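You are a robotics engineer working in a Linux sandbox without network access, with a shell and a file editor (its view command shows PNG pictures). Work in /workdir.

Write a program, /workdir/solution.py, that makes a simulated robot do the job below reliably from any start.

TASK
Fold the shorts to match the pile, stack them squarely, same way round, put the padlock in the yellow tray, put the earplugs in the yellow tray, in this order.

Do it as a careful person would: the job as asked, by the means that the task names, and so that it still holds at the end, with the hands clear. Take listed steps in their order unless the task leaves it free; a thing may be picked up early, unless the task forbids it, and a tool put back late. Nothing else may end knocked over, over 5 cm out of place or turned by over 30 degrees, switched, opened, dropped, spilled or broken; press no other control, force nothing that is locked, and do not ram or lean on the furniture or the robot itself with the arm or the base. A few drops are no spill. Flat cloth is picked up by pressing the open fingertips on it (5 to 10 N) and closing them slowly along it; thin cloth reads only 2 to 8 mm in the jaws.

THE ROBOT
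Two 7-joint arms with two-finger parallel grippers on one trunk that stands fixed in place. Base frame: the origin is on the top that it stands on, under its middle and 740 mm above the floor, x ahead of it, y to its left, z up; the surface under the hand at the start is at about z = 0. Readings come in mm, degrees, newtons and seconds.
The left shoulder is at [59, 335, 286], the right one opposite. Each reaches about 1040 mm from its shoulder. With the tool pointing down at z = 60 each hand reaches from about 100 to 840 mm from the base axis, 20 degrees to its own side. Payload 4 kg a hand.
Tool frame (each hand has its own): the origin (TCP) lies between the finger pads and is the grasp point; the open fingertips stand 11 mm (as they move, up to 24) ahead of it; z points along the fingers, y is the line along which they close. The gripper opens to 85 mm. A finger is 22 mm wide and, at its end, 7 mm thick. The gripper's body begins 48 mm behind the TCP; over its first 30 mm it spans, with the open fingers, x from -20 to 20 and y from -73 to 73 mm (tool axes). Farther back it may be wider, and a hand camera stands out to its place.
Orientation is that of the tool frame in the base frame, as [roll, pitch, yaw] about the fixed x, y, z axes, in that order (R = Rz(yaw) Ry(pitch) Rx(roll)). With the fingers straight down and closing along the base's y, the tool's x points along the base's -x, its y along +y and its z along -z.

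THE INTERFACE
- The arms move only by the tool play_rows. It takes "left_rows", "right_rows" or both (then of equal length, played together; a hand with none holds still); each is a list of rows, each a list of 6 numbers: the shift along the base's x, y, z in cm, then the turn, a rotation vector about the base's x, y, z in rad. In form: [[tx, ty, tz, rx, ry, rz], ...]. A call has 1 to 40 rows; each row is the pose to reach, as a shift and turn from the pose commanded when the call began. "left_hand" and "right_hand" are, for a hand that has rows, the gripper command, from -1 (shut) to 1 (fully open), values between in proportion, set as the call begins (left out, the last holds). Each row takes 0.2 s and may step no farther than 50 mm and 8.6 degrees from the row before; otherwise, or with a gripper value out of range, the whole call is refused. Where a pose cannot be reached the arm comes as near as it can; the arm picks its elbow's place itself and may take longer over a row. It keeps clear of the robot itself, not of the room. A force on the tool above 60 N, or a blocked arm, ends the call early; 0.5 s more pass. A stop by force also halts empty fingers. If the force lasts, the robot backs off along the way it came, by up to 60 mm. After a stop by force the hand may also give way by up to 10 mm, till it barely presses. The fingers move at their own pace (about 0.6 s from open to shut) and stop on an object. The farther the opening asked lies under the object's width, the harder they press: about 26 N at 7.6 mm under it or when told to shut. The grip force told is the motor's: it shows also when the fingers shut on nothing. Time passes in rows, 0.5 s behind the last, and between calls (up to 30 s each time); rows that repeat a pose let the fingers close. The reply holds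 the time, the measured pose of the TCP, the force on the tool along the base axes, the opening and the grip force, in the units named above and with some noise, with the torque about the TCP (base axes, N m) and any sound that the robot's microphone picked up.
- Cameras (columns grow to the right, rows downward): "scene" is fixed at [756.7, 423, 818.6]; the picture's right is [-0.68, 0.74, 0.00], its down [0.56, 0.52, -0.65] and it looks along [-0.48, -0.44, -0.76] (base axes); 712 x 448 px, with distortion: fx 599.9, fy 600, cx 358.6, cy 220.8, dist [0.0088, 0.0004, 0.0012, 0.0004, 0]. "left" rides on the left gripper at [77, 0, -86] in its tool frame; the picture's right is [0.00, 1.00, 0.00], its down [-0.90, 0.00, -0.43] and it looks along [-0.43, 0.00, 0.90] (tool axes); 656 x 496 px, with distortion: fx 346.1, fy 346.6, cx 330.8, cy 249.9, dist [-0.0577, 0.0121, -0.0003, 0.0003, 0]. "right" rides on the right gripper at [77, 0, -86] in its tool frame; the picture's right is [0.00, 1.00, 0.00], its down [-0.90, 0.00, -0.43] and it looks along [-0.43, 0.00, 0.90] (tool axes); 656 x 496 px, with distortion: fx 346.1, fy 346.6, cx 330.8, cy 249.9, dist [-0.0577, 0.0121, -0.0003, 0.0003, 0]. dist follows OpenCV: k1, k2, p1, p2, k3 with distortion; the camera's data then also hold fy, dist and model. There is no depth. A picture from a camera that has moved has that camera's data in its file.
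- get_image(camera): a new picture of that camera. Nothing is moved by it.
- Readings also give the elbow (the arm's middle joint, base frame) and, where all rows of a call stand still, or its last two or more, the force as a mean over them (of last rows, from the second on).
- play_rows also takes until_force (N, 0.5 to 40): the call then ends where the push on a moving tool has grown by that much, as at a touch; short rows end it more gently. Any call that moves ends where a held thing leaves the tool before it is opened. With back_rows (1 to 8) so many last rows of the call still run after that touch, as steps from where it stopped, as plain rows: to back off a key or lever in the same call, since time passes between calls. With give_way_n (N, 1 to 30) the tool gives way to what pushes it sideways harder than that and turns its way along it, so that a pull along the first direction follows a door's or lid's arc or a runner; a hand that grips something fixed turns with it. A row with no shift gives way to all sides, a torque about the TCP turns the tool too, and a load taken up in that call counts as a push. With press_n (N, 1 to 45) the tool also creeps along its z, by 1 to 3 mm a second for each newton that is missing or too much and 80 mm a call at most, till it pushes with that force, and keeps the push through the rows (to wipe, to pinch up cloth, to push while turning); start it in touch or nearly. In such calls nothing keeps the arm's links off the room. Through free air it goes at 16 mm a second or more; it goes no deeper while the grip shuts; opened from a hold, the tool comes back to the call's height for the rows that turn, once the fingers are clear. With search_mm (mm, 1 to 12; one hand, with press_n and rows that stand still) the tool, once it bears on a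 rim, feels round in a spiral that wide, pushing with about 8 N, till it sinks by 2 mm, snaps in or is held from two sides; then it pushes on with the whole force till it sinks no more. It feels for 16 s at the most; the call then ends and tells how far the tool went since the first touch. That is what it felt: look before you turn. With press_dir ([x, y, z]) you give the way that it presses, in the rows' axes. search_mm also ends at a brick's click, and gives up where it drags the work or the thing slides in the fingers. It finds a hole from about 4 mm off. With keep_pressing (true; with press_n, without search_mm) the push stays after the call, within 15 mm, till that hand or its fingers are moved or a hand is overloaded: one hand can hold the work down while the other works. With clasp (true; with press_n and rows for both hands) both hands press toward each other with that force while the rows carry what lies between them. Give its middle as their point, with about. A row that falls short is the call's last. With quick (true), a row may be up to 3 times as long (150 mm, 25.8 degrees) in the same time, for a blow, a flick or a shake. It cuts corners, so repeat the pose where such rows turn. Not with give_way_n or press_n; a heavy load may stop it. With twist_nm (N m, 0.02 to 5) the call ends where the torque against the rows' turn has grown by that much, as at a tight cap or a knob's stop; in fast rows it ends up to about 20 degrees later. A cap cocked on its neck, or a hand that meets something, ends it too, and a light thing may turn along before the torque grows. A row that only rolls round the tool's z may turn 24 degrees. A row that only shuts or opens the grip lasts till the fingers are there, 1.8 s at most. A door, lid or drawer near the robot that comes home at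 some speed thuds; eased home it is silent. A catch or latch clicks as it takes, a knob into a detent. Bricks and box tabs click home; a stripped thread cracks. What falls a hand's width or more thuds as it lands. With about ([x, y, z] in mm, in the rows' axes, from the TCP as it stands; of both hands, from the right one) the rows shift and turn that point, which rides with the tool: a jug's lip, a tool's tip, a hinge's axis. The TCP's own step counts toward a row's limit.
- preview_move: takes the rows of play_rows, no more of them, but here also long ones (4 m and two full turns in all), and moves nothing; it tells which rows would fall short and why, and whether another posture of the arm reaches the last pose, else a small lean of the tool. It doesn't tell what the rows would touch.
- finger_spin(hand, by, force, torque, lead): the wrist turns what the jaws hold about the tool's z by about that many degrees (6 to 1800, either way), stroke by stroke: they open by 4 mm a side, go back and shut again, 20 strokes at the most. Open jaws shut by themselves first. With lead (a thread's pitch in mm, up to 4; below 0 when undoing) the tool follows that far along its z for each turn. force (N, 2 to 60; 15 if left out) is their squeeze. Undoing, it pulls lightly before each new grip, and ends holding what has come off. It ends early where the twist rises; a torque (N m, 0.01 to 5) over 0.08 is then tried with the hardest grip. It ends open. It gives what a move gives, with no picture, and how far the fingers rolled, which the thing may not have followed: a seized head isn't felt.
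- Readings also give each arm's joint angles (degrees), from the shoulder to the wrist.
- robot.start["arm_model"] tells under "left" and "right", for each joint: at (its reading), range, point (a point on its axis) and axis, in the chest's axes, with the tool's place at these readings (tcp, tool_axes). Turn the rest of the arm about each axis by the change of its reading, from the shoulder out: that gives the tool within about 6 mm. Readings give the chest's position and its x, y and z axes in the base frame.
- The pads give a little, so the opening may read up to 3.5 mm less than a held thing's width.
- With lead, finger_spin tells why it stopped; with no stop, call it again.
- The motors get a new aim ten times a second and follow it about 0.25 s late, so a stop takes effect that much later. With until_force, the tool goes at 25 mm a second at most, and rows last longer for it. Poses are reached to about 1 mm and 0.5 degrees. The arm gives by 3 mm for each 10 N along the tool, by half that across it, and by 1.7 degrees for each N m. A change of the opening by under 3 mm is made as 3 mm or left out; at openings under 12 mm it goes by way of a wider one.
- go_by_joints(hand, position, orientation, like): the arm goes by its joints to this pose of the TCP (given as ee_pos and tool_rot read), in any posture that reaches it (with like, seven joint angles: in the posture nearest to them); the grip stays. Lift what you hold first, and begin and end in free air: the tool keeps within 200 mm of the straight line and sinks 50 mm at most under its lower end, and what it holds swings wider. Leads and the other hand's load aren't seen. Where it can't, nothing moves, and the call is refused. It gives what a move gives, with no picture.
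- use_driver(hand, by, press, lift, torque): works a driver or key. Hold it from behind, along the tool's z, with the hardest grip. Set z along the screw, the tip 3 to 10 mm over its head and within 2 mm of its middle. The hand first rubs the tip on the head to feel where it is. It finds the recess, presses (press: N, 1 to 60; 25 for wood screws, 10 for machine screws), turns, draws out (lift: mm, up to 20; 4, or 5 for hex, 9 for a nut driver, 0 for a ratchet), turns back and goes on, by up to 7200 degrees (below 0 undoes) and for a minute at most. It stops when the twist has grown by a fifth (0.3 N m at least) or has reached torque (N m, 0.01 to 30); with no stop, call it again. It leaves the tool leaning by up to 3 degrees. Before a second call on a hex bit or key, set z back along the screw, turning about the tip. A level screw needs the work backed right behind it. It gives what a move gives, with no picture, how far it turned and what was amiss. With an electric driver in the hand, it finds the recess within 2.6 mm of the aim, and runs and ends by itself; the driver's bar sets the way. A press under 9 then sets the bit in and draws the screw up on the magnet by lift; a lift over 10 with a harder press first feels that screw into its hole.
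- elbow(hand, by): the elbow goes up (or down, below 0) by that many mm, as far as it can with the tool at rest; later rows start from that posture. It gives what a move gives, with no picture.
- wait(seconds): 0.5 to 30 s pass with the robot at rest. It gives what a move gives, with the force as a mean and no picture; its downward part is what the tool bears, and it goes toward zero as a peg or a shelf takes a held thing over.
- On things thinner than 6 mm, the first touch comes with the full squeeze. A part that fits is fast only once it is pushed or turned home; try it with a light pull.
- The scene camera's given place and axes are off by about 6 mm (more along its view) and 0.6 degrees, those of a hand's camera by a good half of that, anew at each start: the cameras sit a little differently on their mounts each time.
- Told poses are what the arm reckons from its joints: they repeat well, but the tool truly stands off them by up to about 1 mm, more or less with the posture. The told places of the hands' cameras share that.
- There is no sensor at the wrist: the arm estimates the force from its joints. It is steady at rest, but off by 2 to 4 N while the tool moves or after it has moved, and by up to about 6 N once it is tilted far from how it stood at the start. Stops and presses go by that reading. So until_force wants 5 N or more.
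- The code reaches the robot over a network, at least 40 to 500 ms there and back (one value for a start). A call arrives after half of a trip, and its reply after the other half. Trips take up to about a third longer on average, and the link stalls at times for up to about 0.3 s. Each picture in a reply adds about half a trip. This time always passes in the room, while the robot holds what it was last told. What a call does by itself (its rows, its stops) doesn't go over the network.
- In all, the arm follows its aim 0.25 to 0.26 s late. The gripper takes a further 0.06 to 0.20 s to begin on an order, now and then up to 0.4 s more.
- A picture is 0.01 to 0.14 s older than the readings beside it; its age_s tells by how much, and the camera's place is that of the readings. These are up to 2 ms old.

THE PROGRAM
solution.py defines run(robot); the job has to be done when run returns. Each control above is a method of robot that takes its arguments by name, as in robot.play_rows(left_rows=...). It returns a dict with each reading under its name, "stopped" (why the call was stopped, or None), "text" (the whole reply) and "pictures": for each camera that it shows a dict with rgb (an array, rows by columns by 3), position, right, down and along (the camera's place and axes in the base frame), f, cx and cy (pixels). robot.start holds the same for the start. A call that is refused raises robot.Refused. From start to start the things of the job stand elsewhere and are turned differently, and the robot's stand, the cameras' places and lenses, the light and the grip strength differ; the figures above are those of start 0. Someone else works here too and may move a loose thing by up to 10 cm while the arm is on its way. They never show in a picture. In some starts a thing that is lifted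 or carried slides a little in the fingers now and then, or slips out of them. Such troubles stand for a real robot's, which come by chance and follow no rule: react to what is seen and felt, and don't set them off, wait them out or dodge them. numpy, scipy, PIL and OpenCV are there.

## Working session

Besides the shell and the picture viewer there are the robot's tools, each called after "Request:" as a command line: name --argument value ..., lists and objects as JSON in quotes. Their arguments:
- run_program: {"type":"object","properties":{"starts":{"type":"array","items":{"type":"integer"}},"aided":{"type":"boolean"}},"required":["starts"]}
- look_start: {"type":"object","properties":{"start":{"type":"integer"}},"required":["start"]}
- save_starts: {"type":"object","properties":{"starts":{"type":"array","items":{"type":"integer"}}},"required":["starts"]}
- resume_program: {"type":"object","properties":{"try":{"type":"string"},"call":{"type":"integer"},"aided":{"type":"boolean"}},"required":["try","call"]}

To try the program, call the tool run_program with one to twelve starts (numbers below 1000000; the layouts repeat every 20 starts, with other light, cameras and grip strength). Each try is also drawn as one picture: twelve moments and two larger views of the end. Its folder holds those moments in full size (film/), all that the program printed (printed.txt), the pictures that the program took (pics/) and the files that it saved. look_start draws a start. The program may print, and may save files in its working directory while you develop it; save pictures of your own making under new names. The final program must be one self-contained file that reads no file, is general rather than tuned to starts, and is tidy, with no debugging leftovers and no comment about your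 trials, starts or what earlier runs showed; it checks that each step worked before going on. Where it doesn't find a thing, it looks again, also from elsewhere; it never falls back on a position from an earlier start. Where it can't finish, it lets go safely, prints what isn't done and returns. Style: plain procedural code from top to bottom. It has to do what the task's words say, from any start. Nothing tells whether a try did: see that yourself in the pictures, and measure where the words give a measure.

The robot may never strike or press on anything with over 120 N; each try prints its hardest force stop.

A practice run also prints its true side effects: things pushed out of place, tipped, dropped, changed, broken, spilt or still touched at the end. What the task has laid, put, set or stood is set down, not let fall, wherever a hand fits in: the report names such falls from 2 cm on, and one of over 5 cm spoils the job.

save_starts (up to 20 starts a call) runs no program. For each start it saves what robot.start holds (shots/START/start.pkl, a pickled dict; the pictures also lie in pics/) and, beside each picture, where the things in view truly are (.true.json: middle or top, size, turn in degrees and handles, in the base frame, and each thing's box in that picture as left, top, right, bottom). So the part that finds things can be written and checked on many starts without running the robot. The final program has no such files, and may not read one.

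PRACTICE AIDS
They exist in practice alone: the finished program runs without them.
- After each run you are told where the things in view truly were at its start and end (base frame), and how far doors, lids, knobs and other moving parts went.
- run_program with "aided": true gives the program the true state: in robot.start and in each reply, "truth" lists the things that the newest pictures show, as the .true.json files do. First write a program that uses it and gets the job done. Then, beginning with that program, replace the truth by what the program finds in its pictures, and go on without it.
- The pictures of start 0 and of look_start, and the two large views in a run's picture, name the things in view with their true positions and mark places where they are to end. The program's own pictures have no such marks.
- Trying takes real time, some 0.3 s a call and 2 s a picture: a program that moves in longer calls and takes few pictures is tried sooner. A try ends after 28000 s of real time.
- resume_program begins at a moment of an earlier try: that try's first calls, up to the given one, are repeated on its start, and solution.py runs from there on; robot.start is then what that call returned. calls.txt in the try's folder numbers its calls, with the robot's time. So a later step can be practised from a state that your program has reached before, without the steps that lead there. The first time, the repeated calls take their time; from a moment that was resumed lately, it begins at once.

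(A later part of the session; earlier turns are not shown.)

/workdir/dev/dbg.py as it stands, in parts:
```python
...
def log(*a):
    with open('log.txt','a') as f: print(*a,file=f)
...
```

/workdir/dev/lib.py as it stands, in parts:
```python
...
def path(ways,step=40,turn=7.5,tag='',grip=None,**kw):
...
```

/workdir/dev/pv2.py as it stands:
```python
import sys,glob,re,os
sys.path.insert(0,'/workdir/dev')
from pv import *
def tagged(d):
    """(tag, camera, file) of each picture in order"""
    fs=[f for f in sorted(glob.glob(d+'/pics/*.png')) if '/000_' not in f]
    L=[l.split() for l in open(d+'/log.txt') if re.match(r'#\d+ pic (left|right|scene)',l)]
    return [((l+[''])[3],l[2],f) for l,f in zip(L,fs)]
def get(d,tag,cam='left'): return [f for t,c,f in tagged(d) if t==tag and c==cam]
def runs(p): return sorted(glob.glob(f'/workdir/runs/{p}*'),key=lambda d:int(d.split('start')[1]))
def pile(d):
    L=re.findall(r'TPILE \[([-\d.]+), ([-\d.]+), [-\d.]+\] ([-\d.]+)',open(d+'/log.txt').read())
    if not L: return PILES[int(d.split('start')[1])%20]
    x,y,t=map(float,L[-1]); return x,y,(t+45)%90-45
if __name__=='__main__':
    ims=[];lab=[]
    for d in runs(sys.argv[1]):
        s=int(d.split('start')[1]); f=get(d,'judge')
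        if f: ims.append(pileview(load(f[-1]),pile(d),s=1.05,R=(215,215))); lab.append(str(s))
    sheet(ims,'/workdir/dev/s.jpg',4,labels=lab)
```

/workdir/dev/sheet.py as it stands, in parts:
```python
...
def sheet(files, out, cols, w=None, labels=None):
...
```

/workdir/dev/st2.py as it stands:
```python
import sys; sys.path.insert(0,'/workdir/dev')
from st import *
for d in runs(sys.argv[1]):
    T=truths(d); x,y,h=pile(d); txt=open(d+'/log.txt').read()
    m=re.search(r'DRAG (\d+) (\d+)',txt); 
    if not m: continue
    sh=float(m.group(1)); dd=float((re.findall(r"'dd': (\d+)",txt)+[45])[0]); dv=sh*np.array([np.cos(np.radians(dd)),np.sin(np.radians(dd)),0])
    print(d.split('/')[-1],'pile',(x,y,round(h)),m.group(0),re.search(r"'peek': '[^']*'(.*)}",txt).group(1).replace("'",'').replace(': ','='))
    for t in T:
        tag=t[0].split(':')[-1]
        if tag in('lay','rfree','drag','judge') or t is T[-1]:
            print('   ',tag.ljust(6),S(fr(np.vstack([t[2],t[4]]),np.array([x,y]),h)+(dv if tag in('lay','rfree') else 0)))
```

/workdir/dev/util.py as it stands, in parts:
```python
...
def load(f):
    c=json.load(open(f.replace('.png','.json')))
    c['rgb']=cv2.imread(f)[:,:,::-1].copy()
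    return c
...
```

```bash
cd /workdir; for s in 64 68; do grep -E "FLAT|EDGE|pinch" runs/021_start$s/log.txt | head -7 | cut -c1-300; done; grep -c FLAT runs/021*/log.txt | tr '\n' ' '; echo; python3 dev/st2.py 021 | grep -v "drag\|lay" | cut -c1-120 | paste - - ; grep -h "HALF" runs/021_*/log.txt;  python3 dev/pv2.py 021
```

```text
FLAT [120.  144.3] -0.2 481 {'waist': 192, 'hem': 312} 246284
#6 t13.9 pinch_right_edge l [563.0,-124.4,122.8] [-180,6,6] F[0.8,0.3,-0.6] o66.3 g0.0 j[47,60,4,38,5,82,-46] e[311,65,495] | r [187.8,-70.6,126.7] [180,0,5] F[-0.6,-2.7,1.0] o65.9 g0.0 j[175,-33,93,134,45,48,-112] e[280,-337,643] right hand out of reach, approached as far as the arm can: row 10 (ro
EDGE left [ 582.7 -170.6]
EDGE right [155.2 -47.8]
#9 t15.7 pinch l [567.6,-127.4,99.2] [-180,6,6] F[-0.1,-0.6,-1.7] o66.3 g0.2 j[47,62,4,38,5,80,-46] e[316,61,482] | r [188.6,-69.8,125.7] [180,0,5] F[-0.8,-1.5,-0.2] o65.9 g0.0 j[175,-34,92,134,46,49,-114] e[290,-337,638] right hand out of reach, approached as far as the arm can: row 1 (row 1: joint
#10 t16.6 pinch l [567.0,-127.2,94.8] [-180,6,6] F[0.0,-0.4,-1.1] o66.3 g0.1 j[47,62,4,39,5,79,-46] e[316,61,482] | r [189.4,-69.4,124.9] [180,0,6] F[-0.4,-0.9,1.4] o66.3 g0.1 j[175,-34,92,134,47,48,-114] e[288,-338,638] right hand out of reach, approached as far as the arm can: row 1 (row 1: joint 
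#11 t18.3 pinch l [567.3,-127.6,90.9] [-180,6,6] F[0.6,-0.2,-0.4] o0.0 g34.1 j[47,62,4,39,5,79,-46] e[317,59,481] | r [190.3,-68.7,124.9] [180,0,5] F[-0.8,-1.2,-0.1] o0.0 g27.1 j[176,-34,92,134,47,49,-114] e[292,-336,636] right hand out of reach, approached as far as the arm can: row 2 (row 2: joint
FLAT [125.  101.5] -0.1 484 {'waist': 196, 'hem': 319} 251704
#6 t13.8 pinch_right_edge l [588.1,-190.3,99.3] [-180,18,6] F[1.6,0.5,0.0] o66.4 g0.1 j[55,67,10,30,8,77,-53] e[288,17,451] | r [156.0,-77.3,106.2] [-180,-8,6] F[0.5,-0.8,0.9] o66.4 g0.0 j[175,-38,95,137,44,43,-111] e[313,-339,623] right hand out of reach, approached as far as the arm can: row 10 (r
EDGE left [ 585.3 -216.5]
EDGE right [ 146.6 -105.6]
#9 t15.3 pinch l [587.8,-189.8,76.8] [-180,17,6] F[0.8,-2.7,0.2] o66.4 g0.1 j[54,68,10,32,8,75,-53] e[292,16,442] | r [156.5,-76.9,103.1] [180,-8,6] F[0.0,-0.8,0.7] o65.9 g0.2 j[176,-39,95,137,46,44,-114] e[319,-337,617] right hand out of reach, approached as far as the arm can: row 1 (row 1: joint 
#10 t16.2 pinch l [587.8,-189.8,72.7] [-180,17,6] F[1.0,-0.6,0.0] o66.4 g0.0 j[54,68,10,32,8,74,-53] e[292,15,442] | r [158.1,-76.8,102.4] [180,-8,7] F[0.0,-0.3,0.7] o66.4 g0.0 j[175,-39,95,137,46,44,-113] e[322,-340,615] right hand out of reach, approached as far as the arm can: row 1 (row 1: joint
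#11 t17.9 pinch l [588.0,-190.3,69.5] [-180,17,6] F[2.6,-1.1,-0.7] o0.0 g20.8 j[54,68,10,32,8,74,-53] e[291,14,440] | r [159.2,-75.7,102.2] [180,-8,7] F[-0.2,-0.4,1.2] o0.0 g22.3 j[175,-40,95,137,46,44,-113] e[322,-339,615] right hand out of reach, approached as far as the arm can: row 2 (row 2: joi
runs/021_start63/log.txt:1 runs/021_start64/log.txt:3 runs/021_start68/log.txt:3 runs/021_start69/log.txt:1 runs/021_start72/log.txt:1 runs/021_start73/log.txt:1 runs/021_start74/log.txt:1 runs/021_start75/log.txt:1 runs/021_start76/log.txt:1 runs/021_start77/log.txt:1 runs/021_start78/log.txt:1 runs/021_start79/log.txt:1 
021_start63 pile (394.0, 731.0, -21) DRAG 70 211 	           [[-32,137,33],[-47,164,32],[-154,49,25],[-141,29,52],[-161,-141,43]]
021_start69 pile (377.0, 732.0, -16) DRAG 45 224 	           [[-39,136,33],[-69,151,33],[-145,32,37],[-136,27,55],[-141,-156,48]]
021_start72 pile (388.0, 785.0, 3) DRAG 110 230 	           [[-39,136,33],[-59,167,17],[-143,44,37],[-134,13,60],[-134,-154,36]]
021_start73 pile (362.0, 694.0, 8) DRAG 25 260 	           [[-52,140,33],[-71,156,29],[-147,34,37],[-140,31,50],[-140,-157,45]]
021_start74 pile (397.0, 780.0, 7) DRAG 115 248 	           [[-52,132,33],[-68,147,15],[-144,30,36],[-129,35,53],[-133,-149,51]]
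021_start75 pile (432.0, 794.0, 4) DRAG 145 259 	           [[-46,136,33],[-58,150,44],[-131,24,36],[-127,16,54],[-118,-164,47]]
021_start76 pile (392.0, 809.0, 8) DRAG 155 227 	           [[-41,126,33],[-91,119,27],[-138,41,35],[-131,29,56],[-137,-150,48]]
021_start77 pile (438.0, 729.0, 21) DRAG 115 260 	           [[-23,125,33],[-54,145,33],[-150,46,36],[-133,44,54],[-158,-135,52]]
021_start78 pile (384.0, 834.0, 12) DRAG 175 226 	           [[-49,134,33],[-59,167,26],[-144,31,34],[-137,15,58],[-129,-163,43]]
021_start79 pile (393.0, 800.0, 5) DRAG 135 222 	           [[-53,147,33],[-67,158,30],[-130,25,34],[-132,26,49],[-103,-155,45]]
HALF [137.1 194.9] -0.2 0.511 [-1. -0.] 235 320.0
HALF [127.1 191.6] -0.2 0.506 [-5. -4.] 233 318.0
HALF [133.1 289.2] -0.2 0.521 [-5. -4.] 239 324.0
HALF [120.  188.6] 0.0 0.506 [-10.  -6.] 233 320.0
HALF [125.  284.3] 0.0 0.501 [-12.  -4.] 227 322.0
HALF [120.2 291.1] -0.1 0.493 [-2.  4.] 225 317.0
HALF [123.6 287. ] 0.2 0.497 [-5.  6.] 221 318.0
HALF [136.1 185. ] -0.2 0.517 [-5. -4.] 241 326.0
HALF [131.1 293. ] -0.1 0.508 [-0. -0.] 235 317.0
HALF [119.3 295. ] -0.2 0.493 [-5. -0.] 227 314.0
```

View /workdir/dev/s.jpg

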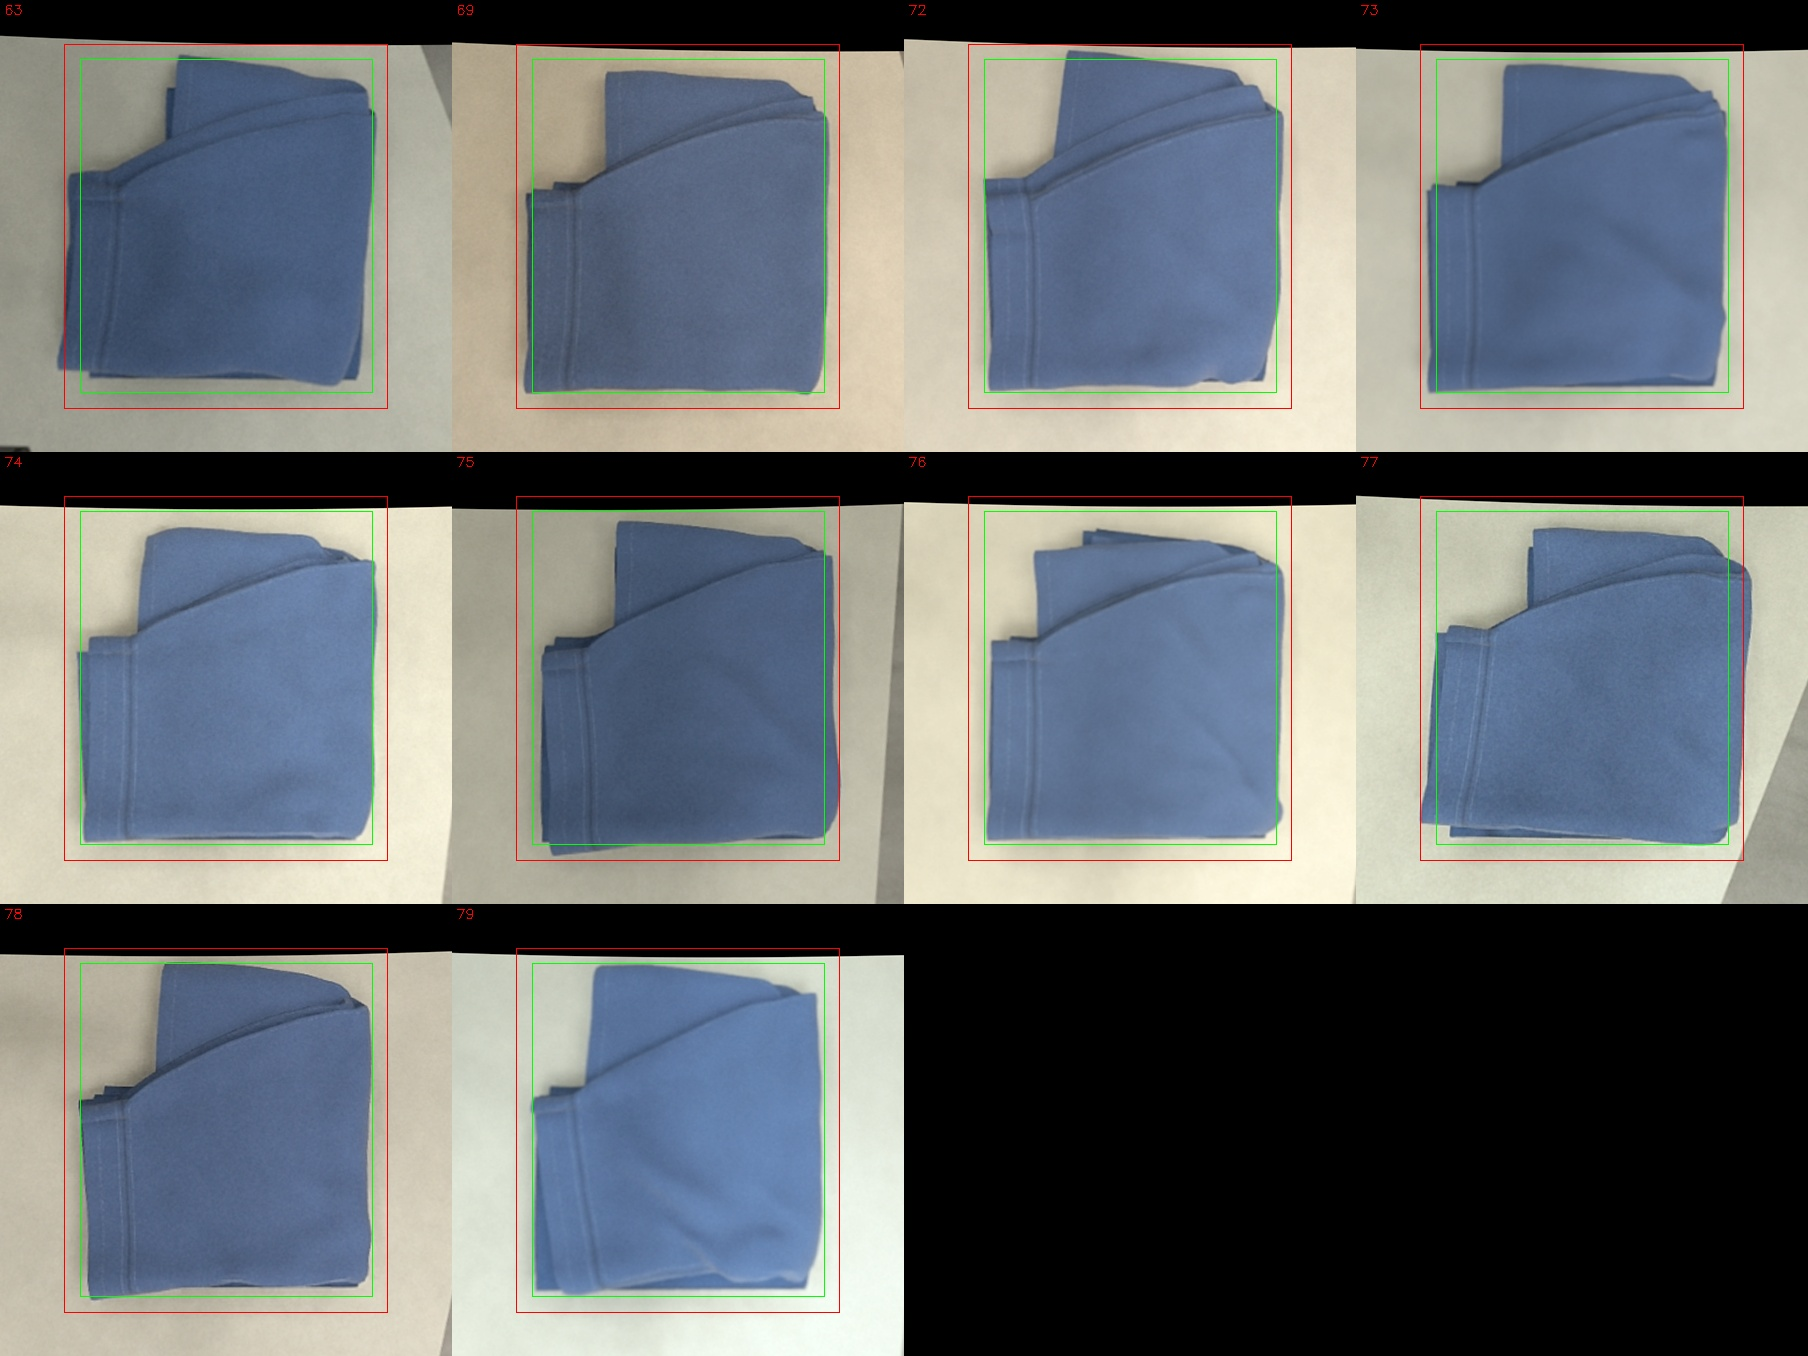

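```bash
cd /workdir; python3 - <<'EOF'
import re,glob,json,numpy as np
seen=set()
for d in sorted(glob.glob('runs/01[3489]*')+glob.glob('runs/02*')):
    n=int(d.split('start')[1])%20
    if n not in(4,8,3,5,0): continue
    out=[]
    for l in open(d+'/log.txt'):
        m=re.search(r' r (\[[^]]*\]) (\[[^]]*\]) F\S+ o\S+ g\S+ j(\[[^]]*\]) e(\[[^]]*\])',l)
        if m and len(out)<3: out.append(f"{np.round(json.loads(m.group(1))).astype(int).tolist()}{m.group(3)}{m.group(4) if len(out) else ''}".replace(', ',','))
    print(d[5:].replace('_start',':'),*out)
EOF
cat dev/kin.py | head -50
```

```text
013:20 [403,-258,290][0,7,-13,98,1,75,-13] [153,127,100][62,32,-23,104,17,41,-94][170,-138,644] [144,119,7][66,41,-18,110,25,26,-102][177,-80,602]
013:23 [403,-338,291][-27,7,-28,99,3,75,-2] [149,20,101][44,25,-39,123,25,35,-100][188,-215,669] [144,24,7][59,36,-21,128,41,16,-116][189,-123,628]
013:24 [403,-380,291][11,5,22,100,-2,75,11] [146,-26,99][62,16,-12,131,3,28,-76][118,-232,691] [150,-26,8][56,33,-13,135,2,9,-69][191,-146,641]
013:28 [403,-439,291][109,-12,120,98,10,76,9] [149,-79,98][110,25,71,136,-47,50,-4][6,-152,664] [147,-76,8][83,45,51,136,-69,56,25][106,-33,581]
014:40 [403,-264,291][3,6,-8,99,1,75,-12] [147,125,99][64,32,-21,104,15,41,-92][163,-137,644] [152,126,6][68,42,-15,109,19,26,-95][171,-76,601]
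014:43 [403,-351,291][-44,9,-46,98,6,75,-4] [146,30,100][42,27,-45,121,31,37,-107][206,-208,661] [150,26,6][55,37,-26,127,47,19,-121][209,-125,622]
014:44 [403,-420,291][111,-10,120,99,9,76,7] [151,-17,99][128,38,84,131,-54,54,-11][-96,-116,613] [152,-25,7][108,46,61,137,-78,47,14][-27,-38,576]
014:48 [402,-447,292][-6,7,14,97,-2,75,21] [141,-76,100][38,16,-21,135,-13,32,-48][149,-265,692] [145,-77,6][28,40,-24,134,-16,19,-34][298,-209,611]
018:40 [403,-264,291][3,6,-8,99,1,75,-12] [147,126,99][64,32,-21,104,15,41,-93][163,-137,644] [152,126,6][68,42,-14,109,19,26,-96][171,-75,601]
018:43 [403,-351,291][-44,9,-46,98,6,75,-4] [147,29,101][41,27,-45,121,32,37,-107][206,-210,662] [150,26,6][56,37,-25,127,47,18,-121][205,-124,623]
018:44 [403,-420,291][112,-10,121,99,9,76,7] [152,-17,100][128,38,84,131,-55,54,-10][-95,-115,613] [150,-25,5][109,46,61,137,-79,47,13][-33,-37,573]
018:48 [402,-447,292][-6,7,14,97,-2,75,21] [142,-75,100][38,16,-22,135,-14,32,-47][149,-266,692] [144,-78,6][29,39,-24,134,-16,20,-34][294,-205,613]
019:43 [403,-351,291][-45,9,-48,98,7,75,-4] [145,29,99][42,28,-44,121,31,37,-108][206,-207,661] [151,26,6][56,37,-25,127,46,18,-120][207,-125,622]
019:45 [402,-443,291][-45,10,-32,96,5,76,12] [141,80,100][52,30,-35,113,26,39,-103][190,-170,652] [147,71,6][59,39,-24,119,38,22,-112][200,-104,613]
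020:60 [403,-231,291][7,8,-10,97,1,75,-18] [147,118,99][64,31,-20,106,15,40,-91][160,-140,648] [152,128,6][68,42,-14,108,19,26,-94][169,-75,602]
020:63 [403,-377,291][-20,6,-14,99,2,75,6] [154,29,100][48,24,-34,121,22,34,-97][180,-207,670] [145,24,7][62,35,-17,128,34,15,-109][177,-119,630]
020:64 [403,-561,291][104,-21,126,89,16,79,20] [171,-78,119][128,44,103,137,-54,66,5][-110,-89,586] [171,-78,180][136,41,115,130,-44,74,-2][-129,-124,599]
020:65 [403,-437,291][-27,8,-11,97,1,75,16] [153,77,100][52,29,-33,113,23,38,-99][189,-176,655] [149,77,6][61,39,-22,118,34,22,-108][195,-101,613]
020:68 [403,-599,291][104,-24,127,85,19,81,22] [146,-70,100][120,37,89,137,-55,62,5][-59,-99,617] [146,-81,6][88,53,63,136,-71,68,30][78,10,533]
021:63 [453,-310,271][-6,13,-11,94,2,73,-6] [155,30,100][54,23,-25,121,15,33,-90][158,-203,675] [144,25,7][66,35,-12,128,23,14,-98][162,-115,633]
021:64 [453,-335,271][138,-16,131,96,13,74,-10] [188,-71,127][175,-33,93,134,45,48,-112][280,-337,643] [189,-70,126][175,-34,92,134,46,49,-114][290,-337,638]
021:68 [453,-336,271][137,-17,129,96,14,74,-11] [156,-77,106][175,-38,95,137,44,43,-111][313,-339,623] [156,-77,103][176,-39,95,137,46,44,-114][319,-337,617]
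import numpy as np, pickle
from scipy.spatial.transform import Rotation as Rot
from lib_old import tool
st=pickle.load(open('/workdir/shots/0/start.pkl','rb'))
AM=st['arm_model']; CH=np.array([0,0,285.7])
def fk(h,q):
    m=AM[h]; R=np.eye(3); t=np.zeros(3); pts=[];ax=[]
    for i in range(7):
        p=R@np.array(m['point'][i])+t; a=R@np.array(m['axis'][i]); a/=np.linalg.norm(a)
        pts.append(p+CH); ax.append(a)
        Q=Rot.from_rotvec(a*np.radians(q[i]-m['at'][i])).as_matrix()
        R=Q@R; t=Q@(t-p)+p
    return R@np.array(m['tcp'])+t+CH, R@np.array(m['tool_axes']).T, np.array(pts), np.array(ax)
def ik(h,q,p,R,it=60):
    q=np.array(q,float); lim=np.array(AM[h]['range'])
    for _ in range(it):
        tp,tR,pts,ax=fk(h,q)
        e=np.r_[(np.array(p)-tp)/1000,0.3*(R*Rot.from_matrix(tR).inv()).as_rotvec()]
        if np.linalg.norm(e)<1e-4: break
        if np.linalg.norm(e)>.05: e*=.05/np.linalg.norm(e)
        J=np.vstack([np.cross(ax,(tp-pts)/1000).T,0.3*ax.T])
        dq=J.T@np.linalg.solve(J@J.T+1e-4*np.eye(6),e)
        qn=q+np.degrees(dq); bad=(qn<lim[:,0])|(qn>lim[:,1])
        if bad.any():
            J[:,bad]=0; dq=J.T@np.linalg.solve(J@J.T+1e-4*np.eye(6),e)
        q=np.clip(q+np.degrees(dq),lim[:,0],lim[:,1])
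    tp,tR,pts,ax=fk(h,q)
    return q,np.linalg.norm(tp-p)
def spheres(h,q):
    tp,R,pts,ax=fk(h,q); out=[]
    def seg(a,b,r,n=8): out.extend([[*(a+(b-a)*k/n),r] for k in range(n+1)])
    seg(np.r_[pts[0][:2],0],pts[1],48); seg(pts[1],pts[3],48,12); seg(pts[3],pts[5],46,12); seg(pts[5],tp-R[:,2]*75,44)
    seg(tp-R[:,2]*60-R[:,1]*40,tp-R[:,2]*60+R[:,1]*40,22,4); seg(tp-R[:,2]*40,tp+R[:,2]*12,15,4)
    seg(tp+R@[77,-20,-100],tp+R@[77,20,-100],25,2)
    return np.array(out)
def clear(ql,qr):
    a,b=spheres('left',ql),spheres('right',qr)
    return (np.linalg.norm(a[:,None,:3]-b[None,:,:3],axis=2)-a[:,None,3]-b[None,:,3]).min()
def like(h,p,R):
    s=np.array([60,330 if h=='left' else -330]); w=np.array(p)-310*R.as_matrix()[:,2]
    az=np.degrees(np.arctan2(w[1]-s[1],w[0]-s[0]))
    x=R.as_matrix()[:,0]; yaw=np.degrees(np.arctan2(x[1],x[0]))
    rel=(yaw-az+180)%360-180
    return [-az,30,0,90,0,60,-rel] if h=='left' else [az,30,0,90,0,60,rel]
def follow(h,q,poses):
    out=[]
    for p,R in poses:
        q,e=ik(h,q,p,R); out.append((q,e))
    return out
if __name__=='__main__':
```

```bash
cd /workdir; python3 - <<'EOF'
import pickle,numpy as np
for n in list(range(20))+[104,108,124,128]:
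    st=pickle.load(open(f'shots/{n}/start.pkl','rb')); f=lambda k:str(np.round(st[k]).astype(int).tolist()).replace(' ','')
    print(n,'R',f('right_ee_pos'),f('right_tool_rot')[-5:],f('right_joint angles'),'L',f('left_ee_pos'),f('left_joint angles'))
print(st['arm_model']['right']['range'])
EOF
grep -l go_by_joints runs/*/calls.txt | head -3; grep -h -i "go_by_joints" runs/*/calls.txt | head -3 | cut -c1-300
```

```text
0 R [438,-140,299] -180] [1,20,-36,87,12,76,142] L [420,187,268] [-12,18,-44,98,14,70,144]
1 R [494,-226,262] ,180] [-22,32,-57,88,27,76,142] L [478,258,268] [-29,29,-60,91,26,75,145]
2 R [500,-213,278] -180] [-19,31,-55,84,26,78,142] L [484,246,327] [-21,24,-49,81,18,83,152]
3 R [488,-239,234] ,180] [-24,32,-56,92,28,70,142] L [445,115,249] [7,24,-32,91,14,69,138]
4 R [469,-403,341] -180] [39,26,77,85,-25,88,-143] L [542,43,300] [23,37,-17,57,10,87,143]
5 R [428,-166,272] -180] [-9,20,-44,95,15,71,141] L [433,158,302] [0,18,-34,89,10,76,145]
6 R [511,-320,235] -180] [-34,35,-59,90,31,73,151] L [438,140,318] [5,19,-30,85,9,79,144]
7 R [440,-136,251] -180] [1,23,-37,93,15,69,139] L [482,250,268] [-30,32,-65,90,30,77,141]
8 R [532,-474,245] -180] [13,34,50,83,-26,76,-140] L [460,14,238] [36,30,-3,78,2,71,140]
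9 R [452,-302,289] -180] [-46,39,-88,94,39,86,135] L [429,164,250] [-5,21,-39,97,14,67,142]
10 R [475,-264,235] ,180] [-26,28,-52,96,24,68,148] L [449,100,307] [9,23,-32,81,12,79,138]
11 R [484,-246,297] -180] [-32,36,-76,86,35,85,136] L [447,106,294] [13,22,-25,84,9,76,142]
12 R [442,-127,321] ,180] [2,21,-38,82,13,81,140] L [510,285,298] [-30,32,-60,82,27,82,150]
13 R [424,-178,322] ,180] [-12,17,-46,89,12,79,145] L [434,150,309] [8,17,-24,88,7,77,148]
14 R [450,-98,308] ,180] [10,23,-31,80,12,80,139] L [420,188,332] [1,12,-25,89,5,80,153]
15 R [438,-140,296] ,180] [0,20,-37,88,12,76,142] L [499,215,242] [-25,41,-72,88,40,79,130]
16 R [444,-119,322] -180] [4,22,-36,81,13,81,140] L [496,296,305] [-31,28,-57,84,23,81,154]
17 R [473,-267,249] -180] [-28,27,-54,94,23,70,149] L [431,160,254] [-4,21,-39,96,14,68,141]
18 R [522,-150,232] -180] [-3,35,-42,81,24,73,139] L [466,280,336] [-37,26,-67,84,23,85,150]
19 R [429,-164,316] ,180] [-9,19,-45,88,13,79,142] L [465,282,276] [-39,33,-74,93,32,79,141]
104 R [377,-264,336] -180] [121,-32,74,101,30,89,130] L [541,43,319] [21,38,-22,53,13,91,142]
108 R [438,-322,257] ,180] [-50,44,-92,100,44,84,132] L [576,83,267] [13,41,-28,58,18,84,143]
124 R [399,-370,340] ,180] [109,-36,74,98,35,93,144] L [535,96,260] [11,35,-28,71,16,78,142]
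128 R [508,-468,241] -180] [14,30,49,88,-24,72,-141] L [535,93,275] [11,35,-30,68,17,81,142]
[[-175.0, 175.0], [-126.0, 126.0], [-175.0, 175.0], [2.0, 145.0], [-175.0, 175.0], [-117.0, 117.0], [-175.0, 175.0]]
runs/008_start12/calls.txt
runs/008_start19/calls.txt
runs/008_start7/calls.txt
1 12.0 s go_by_joints
2 21.7 s go_by_joints
1 11.1 s go_by_joints
```

```bash
cd /workdir; python3 dev/st2.py 021 | grep -v "^      " | cut -c1-100 | paste - - - | sed 's/  */ /g; s/021_start//'; python3 dev/st.py 021 | cut -c10-90; grep -h "STACK" runs/021*/log.txt | tr '\n' ' '; grep -n -B3 -A8 "go_by_joints" runs/008_start12/solution.py | head -40
```

```text
63 pile (394.0, 731.0, -21) DRAG 70 211 	 lay [[-25,147,33],[-46,169,33],[-149,45,6],[-143,21,26],[-125,-146,1]]	 drag [[-33,135,33],[-47,162,33],[-153,48,25],[-142,29,53],[-161,-142,43]]
69 pile (377.0, 732.0, -16) DRAG 45 224 	 lay [[-27,148,33],[-65,157,31],[-139,31,7],[-141,25,40],[-132,-158,20]]	 drag [[-39,135,33],[-69,150,34],[-146,31,38],[-137,22,56],[-144,-160,45]]
72 pile (388.0, 785.0, 3) DRAG 110 230 	 lay [[-27,149,33],[-42,184,11],[-130,49,5],[-134,15,26],[-123,-138,1]]	 drag [[-39,135,33],[-60,166,18],[-143,43,37],[-134,12,60],[-134,-155,36]]
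73 pile (362.0, 694.0, 8) DRAG 25 260 	 lay [[-45,148,33],[-65,163,27],[-145,36,34],[-138,33,49],[-127,-153,49]]	 drag [[-53,138,33],[-71,154,30],[-147,34,37],[-139,32,50],[-140,-157,46]]
74 pile (397.0, 780.0, 7) DRAG 115 248 	 lay [[-40,148,27],[-40,160,8],[-131,34,4],[-135,26,18],[-121,-153,7]]	 drag [[-52,131,33],[-69,146,15],[-145,29,37],[-136,23,53],[-134,-159,46]]
75 pile (432.0, 794.0, 4) DRAG 145 259 	 lay [[-37,152,24],[-54,160,33],[-121,34,4],[-128,23,20],[-113,-154,10]]	 drag [[-46,135,33],[-58,149,44],[-131,23,35],[-128,15,54],[-119,-165,46]]
76 pile (392.0, 809.0, 8) DRAG 155 227 	 lay [[-26,149,32],[-61,141,1],[-126,54,4],[-129,35,23],[-123,-143,9]]	 drag [[-41,125,33],[-90,118,28],[-138,41,35],[-131,28,55],[-138,-152,47]]
77 pile (438.0, 729.0, 21) DRAG 115 260 	 lay [[-19,132,33],[-48,148,19],[-142,38,8],[-137,25,23],[-135,-151,8]]	 drag [[-23,124,33],[-54,144,33],[-150,46,36],[-137,36,55],[-158,-142,48]]
78 pile (384.0, 834.0, 12) DRAG 175 226 	 lay [[-28,150,15],[-45,174,20],[-130,33,3],[-133,12,25],[-94,-157,5]]	 drag [[-49,133,33],[-59,167,26],[-144,30,34],[-136,15,59],[-130,-164,42]]
79 pile (393.0, 800.0, 5) DRAG 135 222 	 lay [[-38,163,25],[-53,171,20],[-115,28,2],[-127,24,12],[-44,-106,1]]	 drag [[-53,147,34],[-68,157,31],[-130,24,34],[-132,26,49],[-103,-155,45]]
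63 [[474,289,15],[474,319,4],[-3,191,6],[9,168,24]] neck [0,-3,9] top 25.0 fold [
69 [[469,293,16],[476,319,2],[-2,194,6],[-1,169,26]] neck [0,-3,5] top 35.0 fold 
72 [[473,285,18],[476,318,3],[-2,195,5],[4,163,26]] neck [0,-2,3] top 26.0 fold [
73 [[471,302,15],[477,319,2],[-1,196,6],[-5,174,19]] neck [0,-1,3] top 29.0 fold 
74 [[467,290,16],[471,319,3],[-6,188,6],[-7,167,25]] neck [-2,-5,7] top 37.0 fold
75 [[463,305,15],[473,319,3],[-4,190,6],[-10,170,23]] neck [-1,-2,7] top 34.0 fol
76 [[464,291,16],[471,319,2],[-5,187,5],[-13,170,24]] neck [-1,-5,8] top 38.0 fol
77 [[469,281,15],[473,321,4],[-3,191,6],[-3,160,23]] neck [0,-3,2] top 33.0 fold 
78 [[470,296,17],[477,317,2],[0,198,6],[1,166,27]] neck [-1,3,4] top 27.0 fold [1
79 [[469,298,17],[473,318,2],[-5,193,5],[-2,177,30]] neck [-2,-1,10] top 30.0 fol
5,7],[479,319,7],[-1,198,7],[2,-195,11]]
STACK -23.0 8.0 -3.0 8.0 STACK -10.0 9.0 -7.0 -1.0 STACK -8.0 10.0 -9.0 12.0 STACK -14.0 3.0 -6.0 0.0 STACK -6.0 13.0 -1.0 -2.0 STACK 4.0 20.0 -11.0 -2.0 STACK -5.0 10.0 -2.0 -3.0 STACK -25.0 19.0 -6.0 -1.0 STACK -6.0 5.0 -9.0 11.0 STACK -4.0 8.0 -4.0 3.0 57-    for t in truth(r): print('   TRUTH',{k:t[k] for k in('centre','own_corners','top_z','neck','lies_open') if k in t})
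58-def joints(h,p,R,like=None):
59-    kw={} if like is None else {'like':[float(a) for a in like]}
60:    return note(S['robot'].go_by_joints(hand=h,position=[float(a) for a in p],orientation=[float(a) for a in R.as_euler('xyz',degrees=True)],**kw),'joints',[h])
61-def elbow(h,by):
62-    return note(S['robot'].elbow(hand=h,by=by),'elbow',[h])
63-PADS=np.array( [[598, -195], [513, -129], [536, -213], [544, -240], [522, -288], [594, -205], [532, -194], [563, -235], [612, -283], [591, -268], [580, -224], [555, -269], [554, -108], [520, -165], [514, -76], [510, -99], [524, -200], [524, -198], [546, -60], [513, -200]] )
64-def layout():
65-    c=truth(name='padlock')[0]['centre'][:2]
66-    return int(np.argmin(np.linalg.norm(PADS-c,axis=1)))
67-def like(h,p,R):
68-    s=np.array([60,330 if h=='left' else -330]); w=np.array(p)-310*R.as_matrix()[:,2]
```

```bash
cd /workdir; python3 - <<'EOF'
import sys; sys.path.insert(0,'dev')
from pv2 import *
fs=[];lab=[]
for s in (63,77,79,76):
    d=f'runs/021_start{s}'
    for t in('lay','drag'): fs+=get(d,t); lab.append(f'{s} {t}')
sheet(fs,'dev/s.jpg',4,w=440,labels=lab)
EOF
```

```text
(no output)
```

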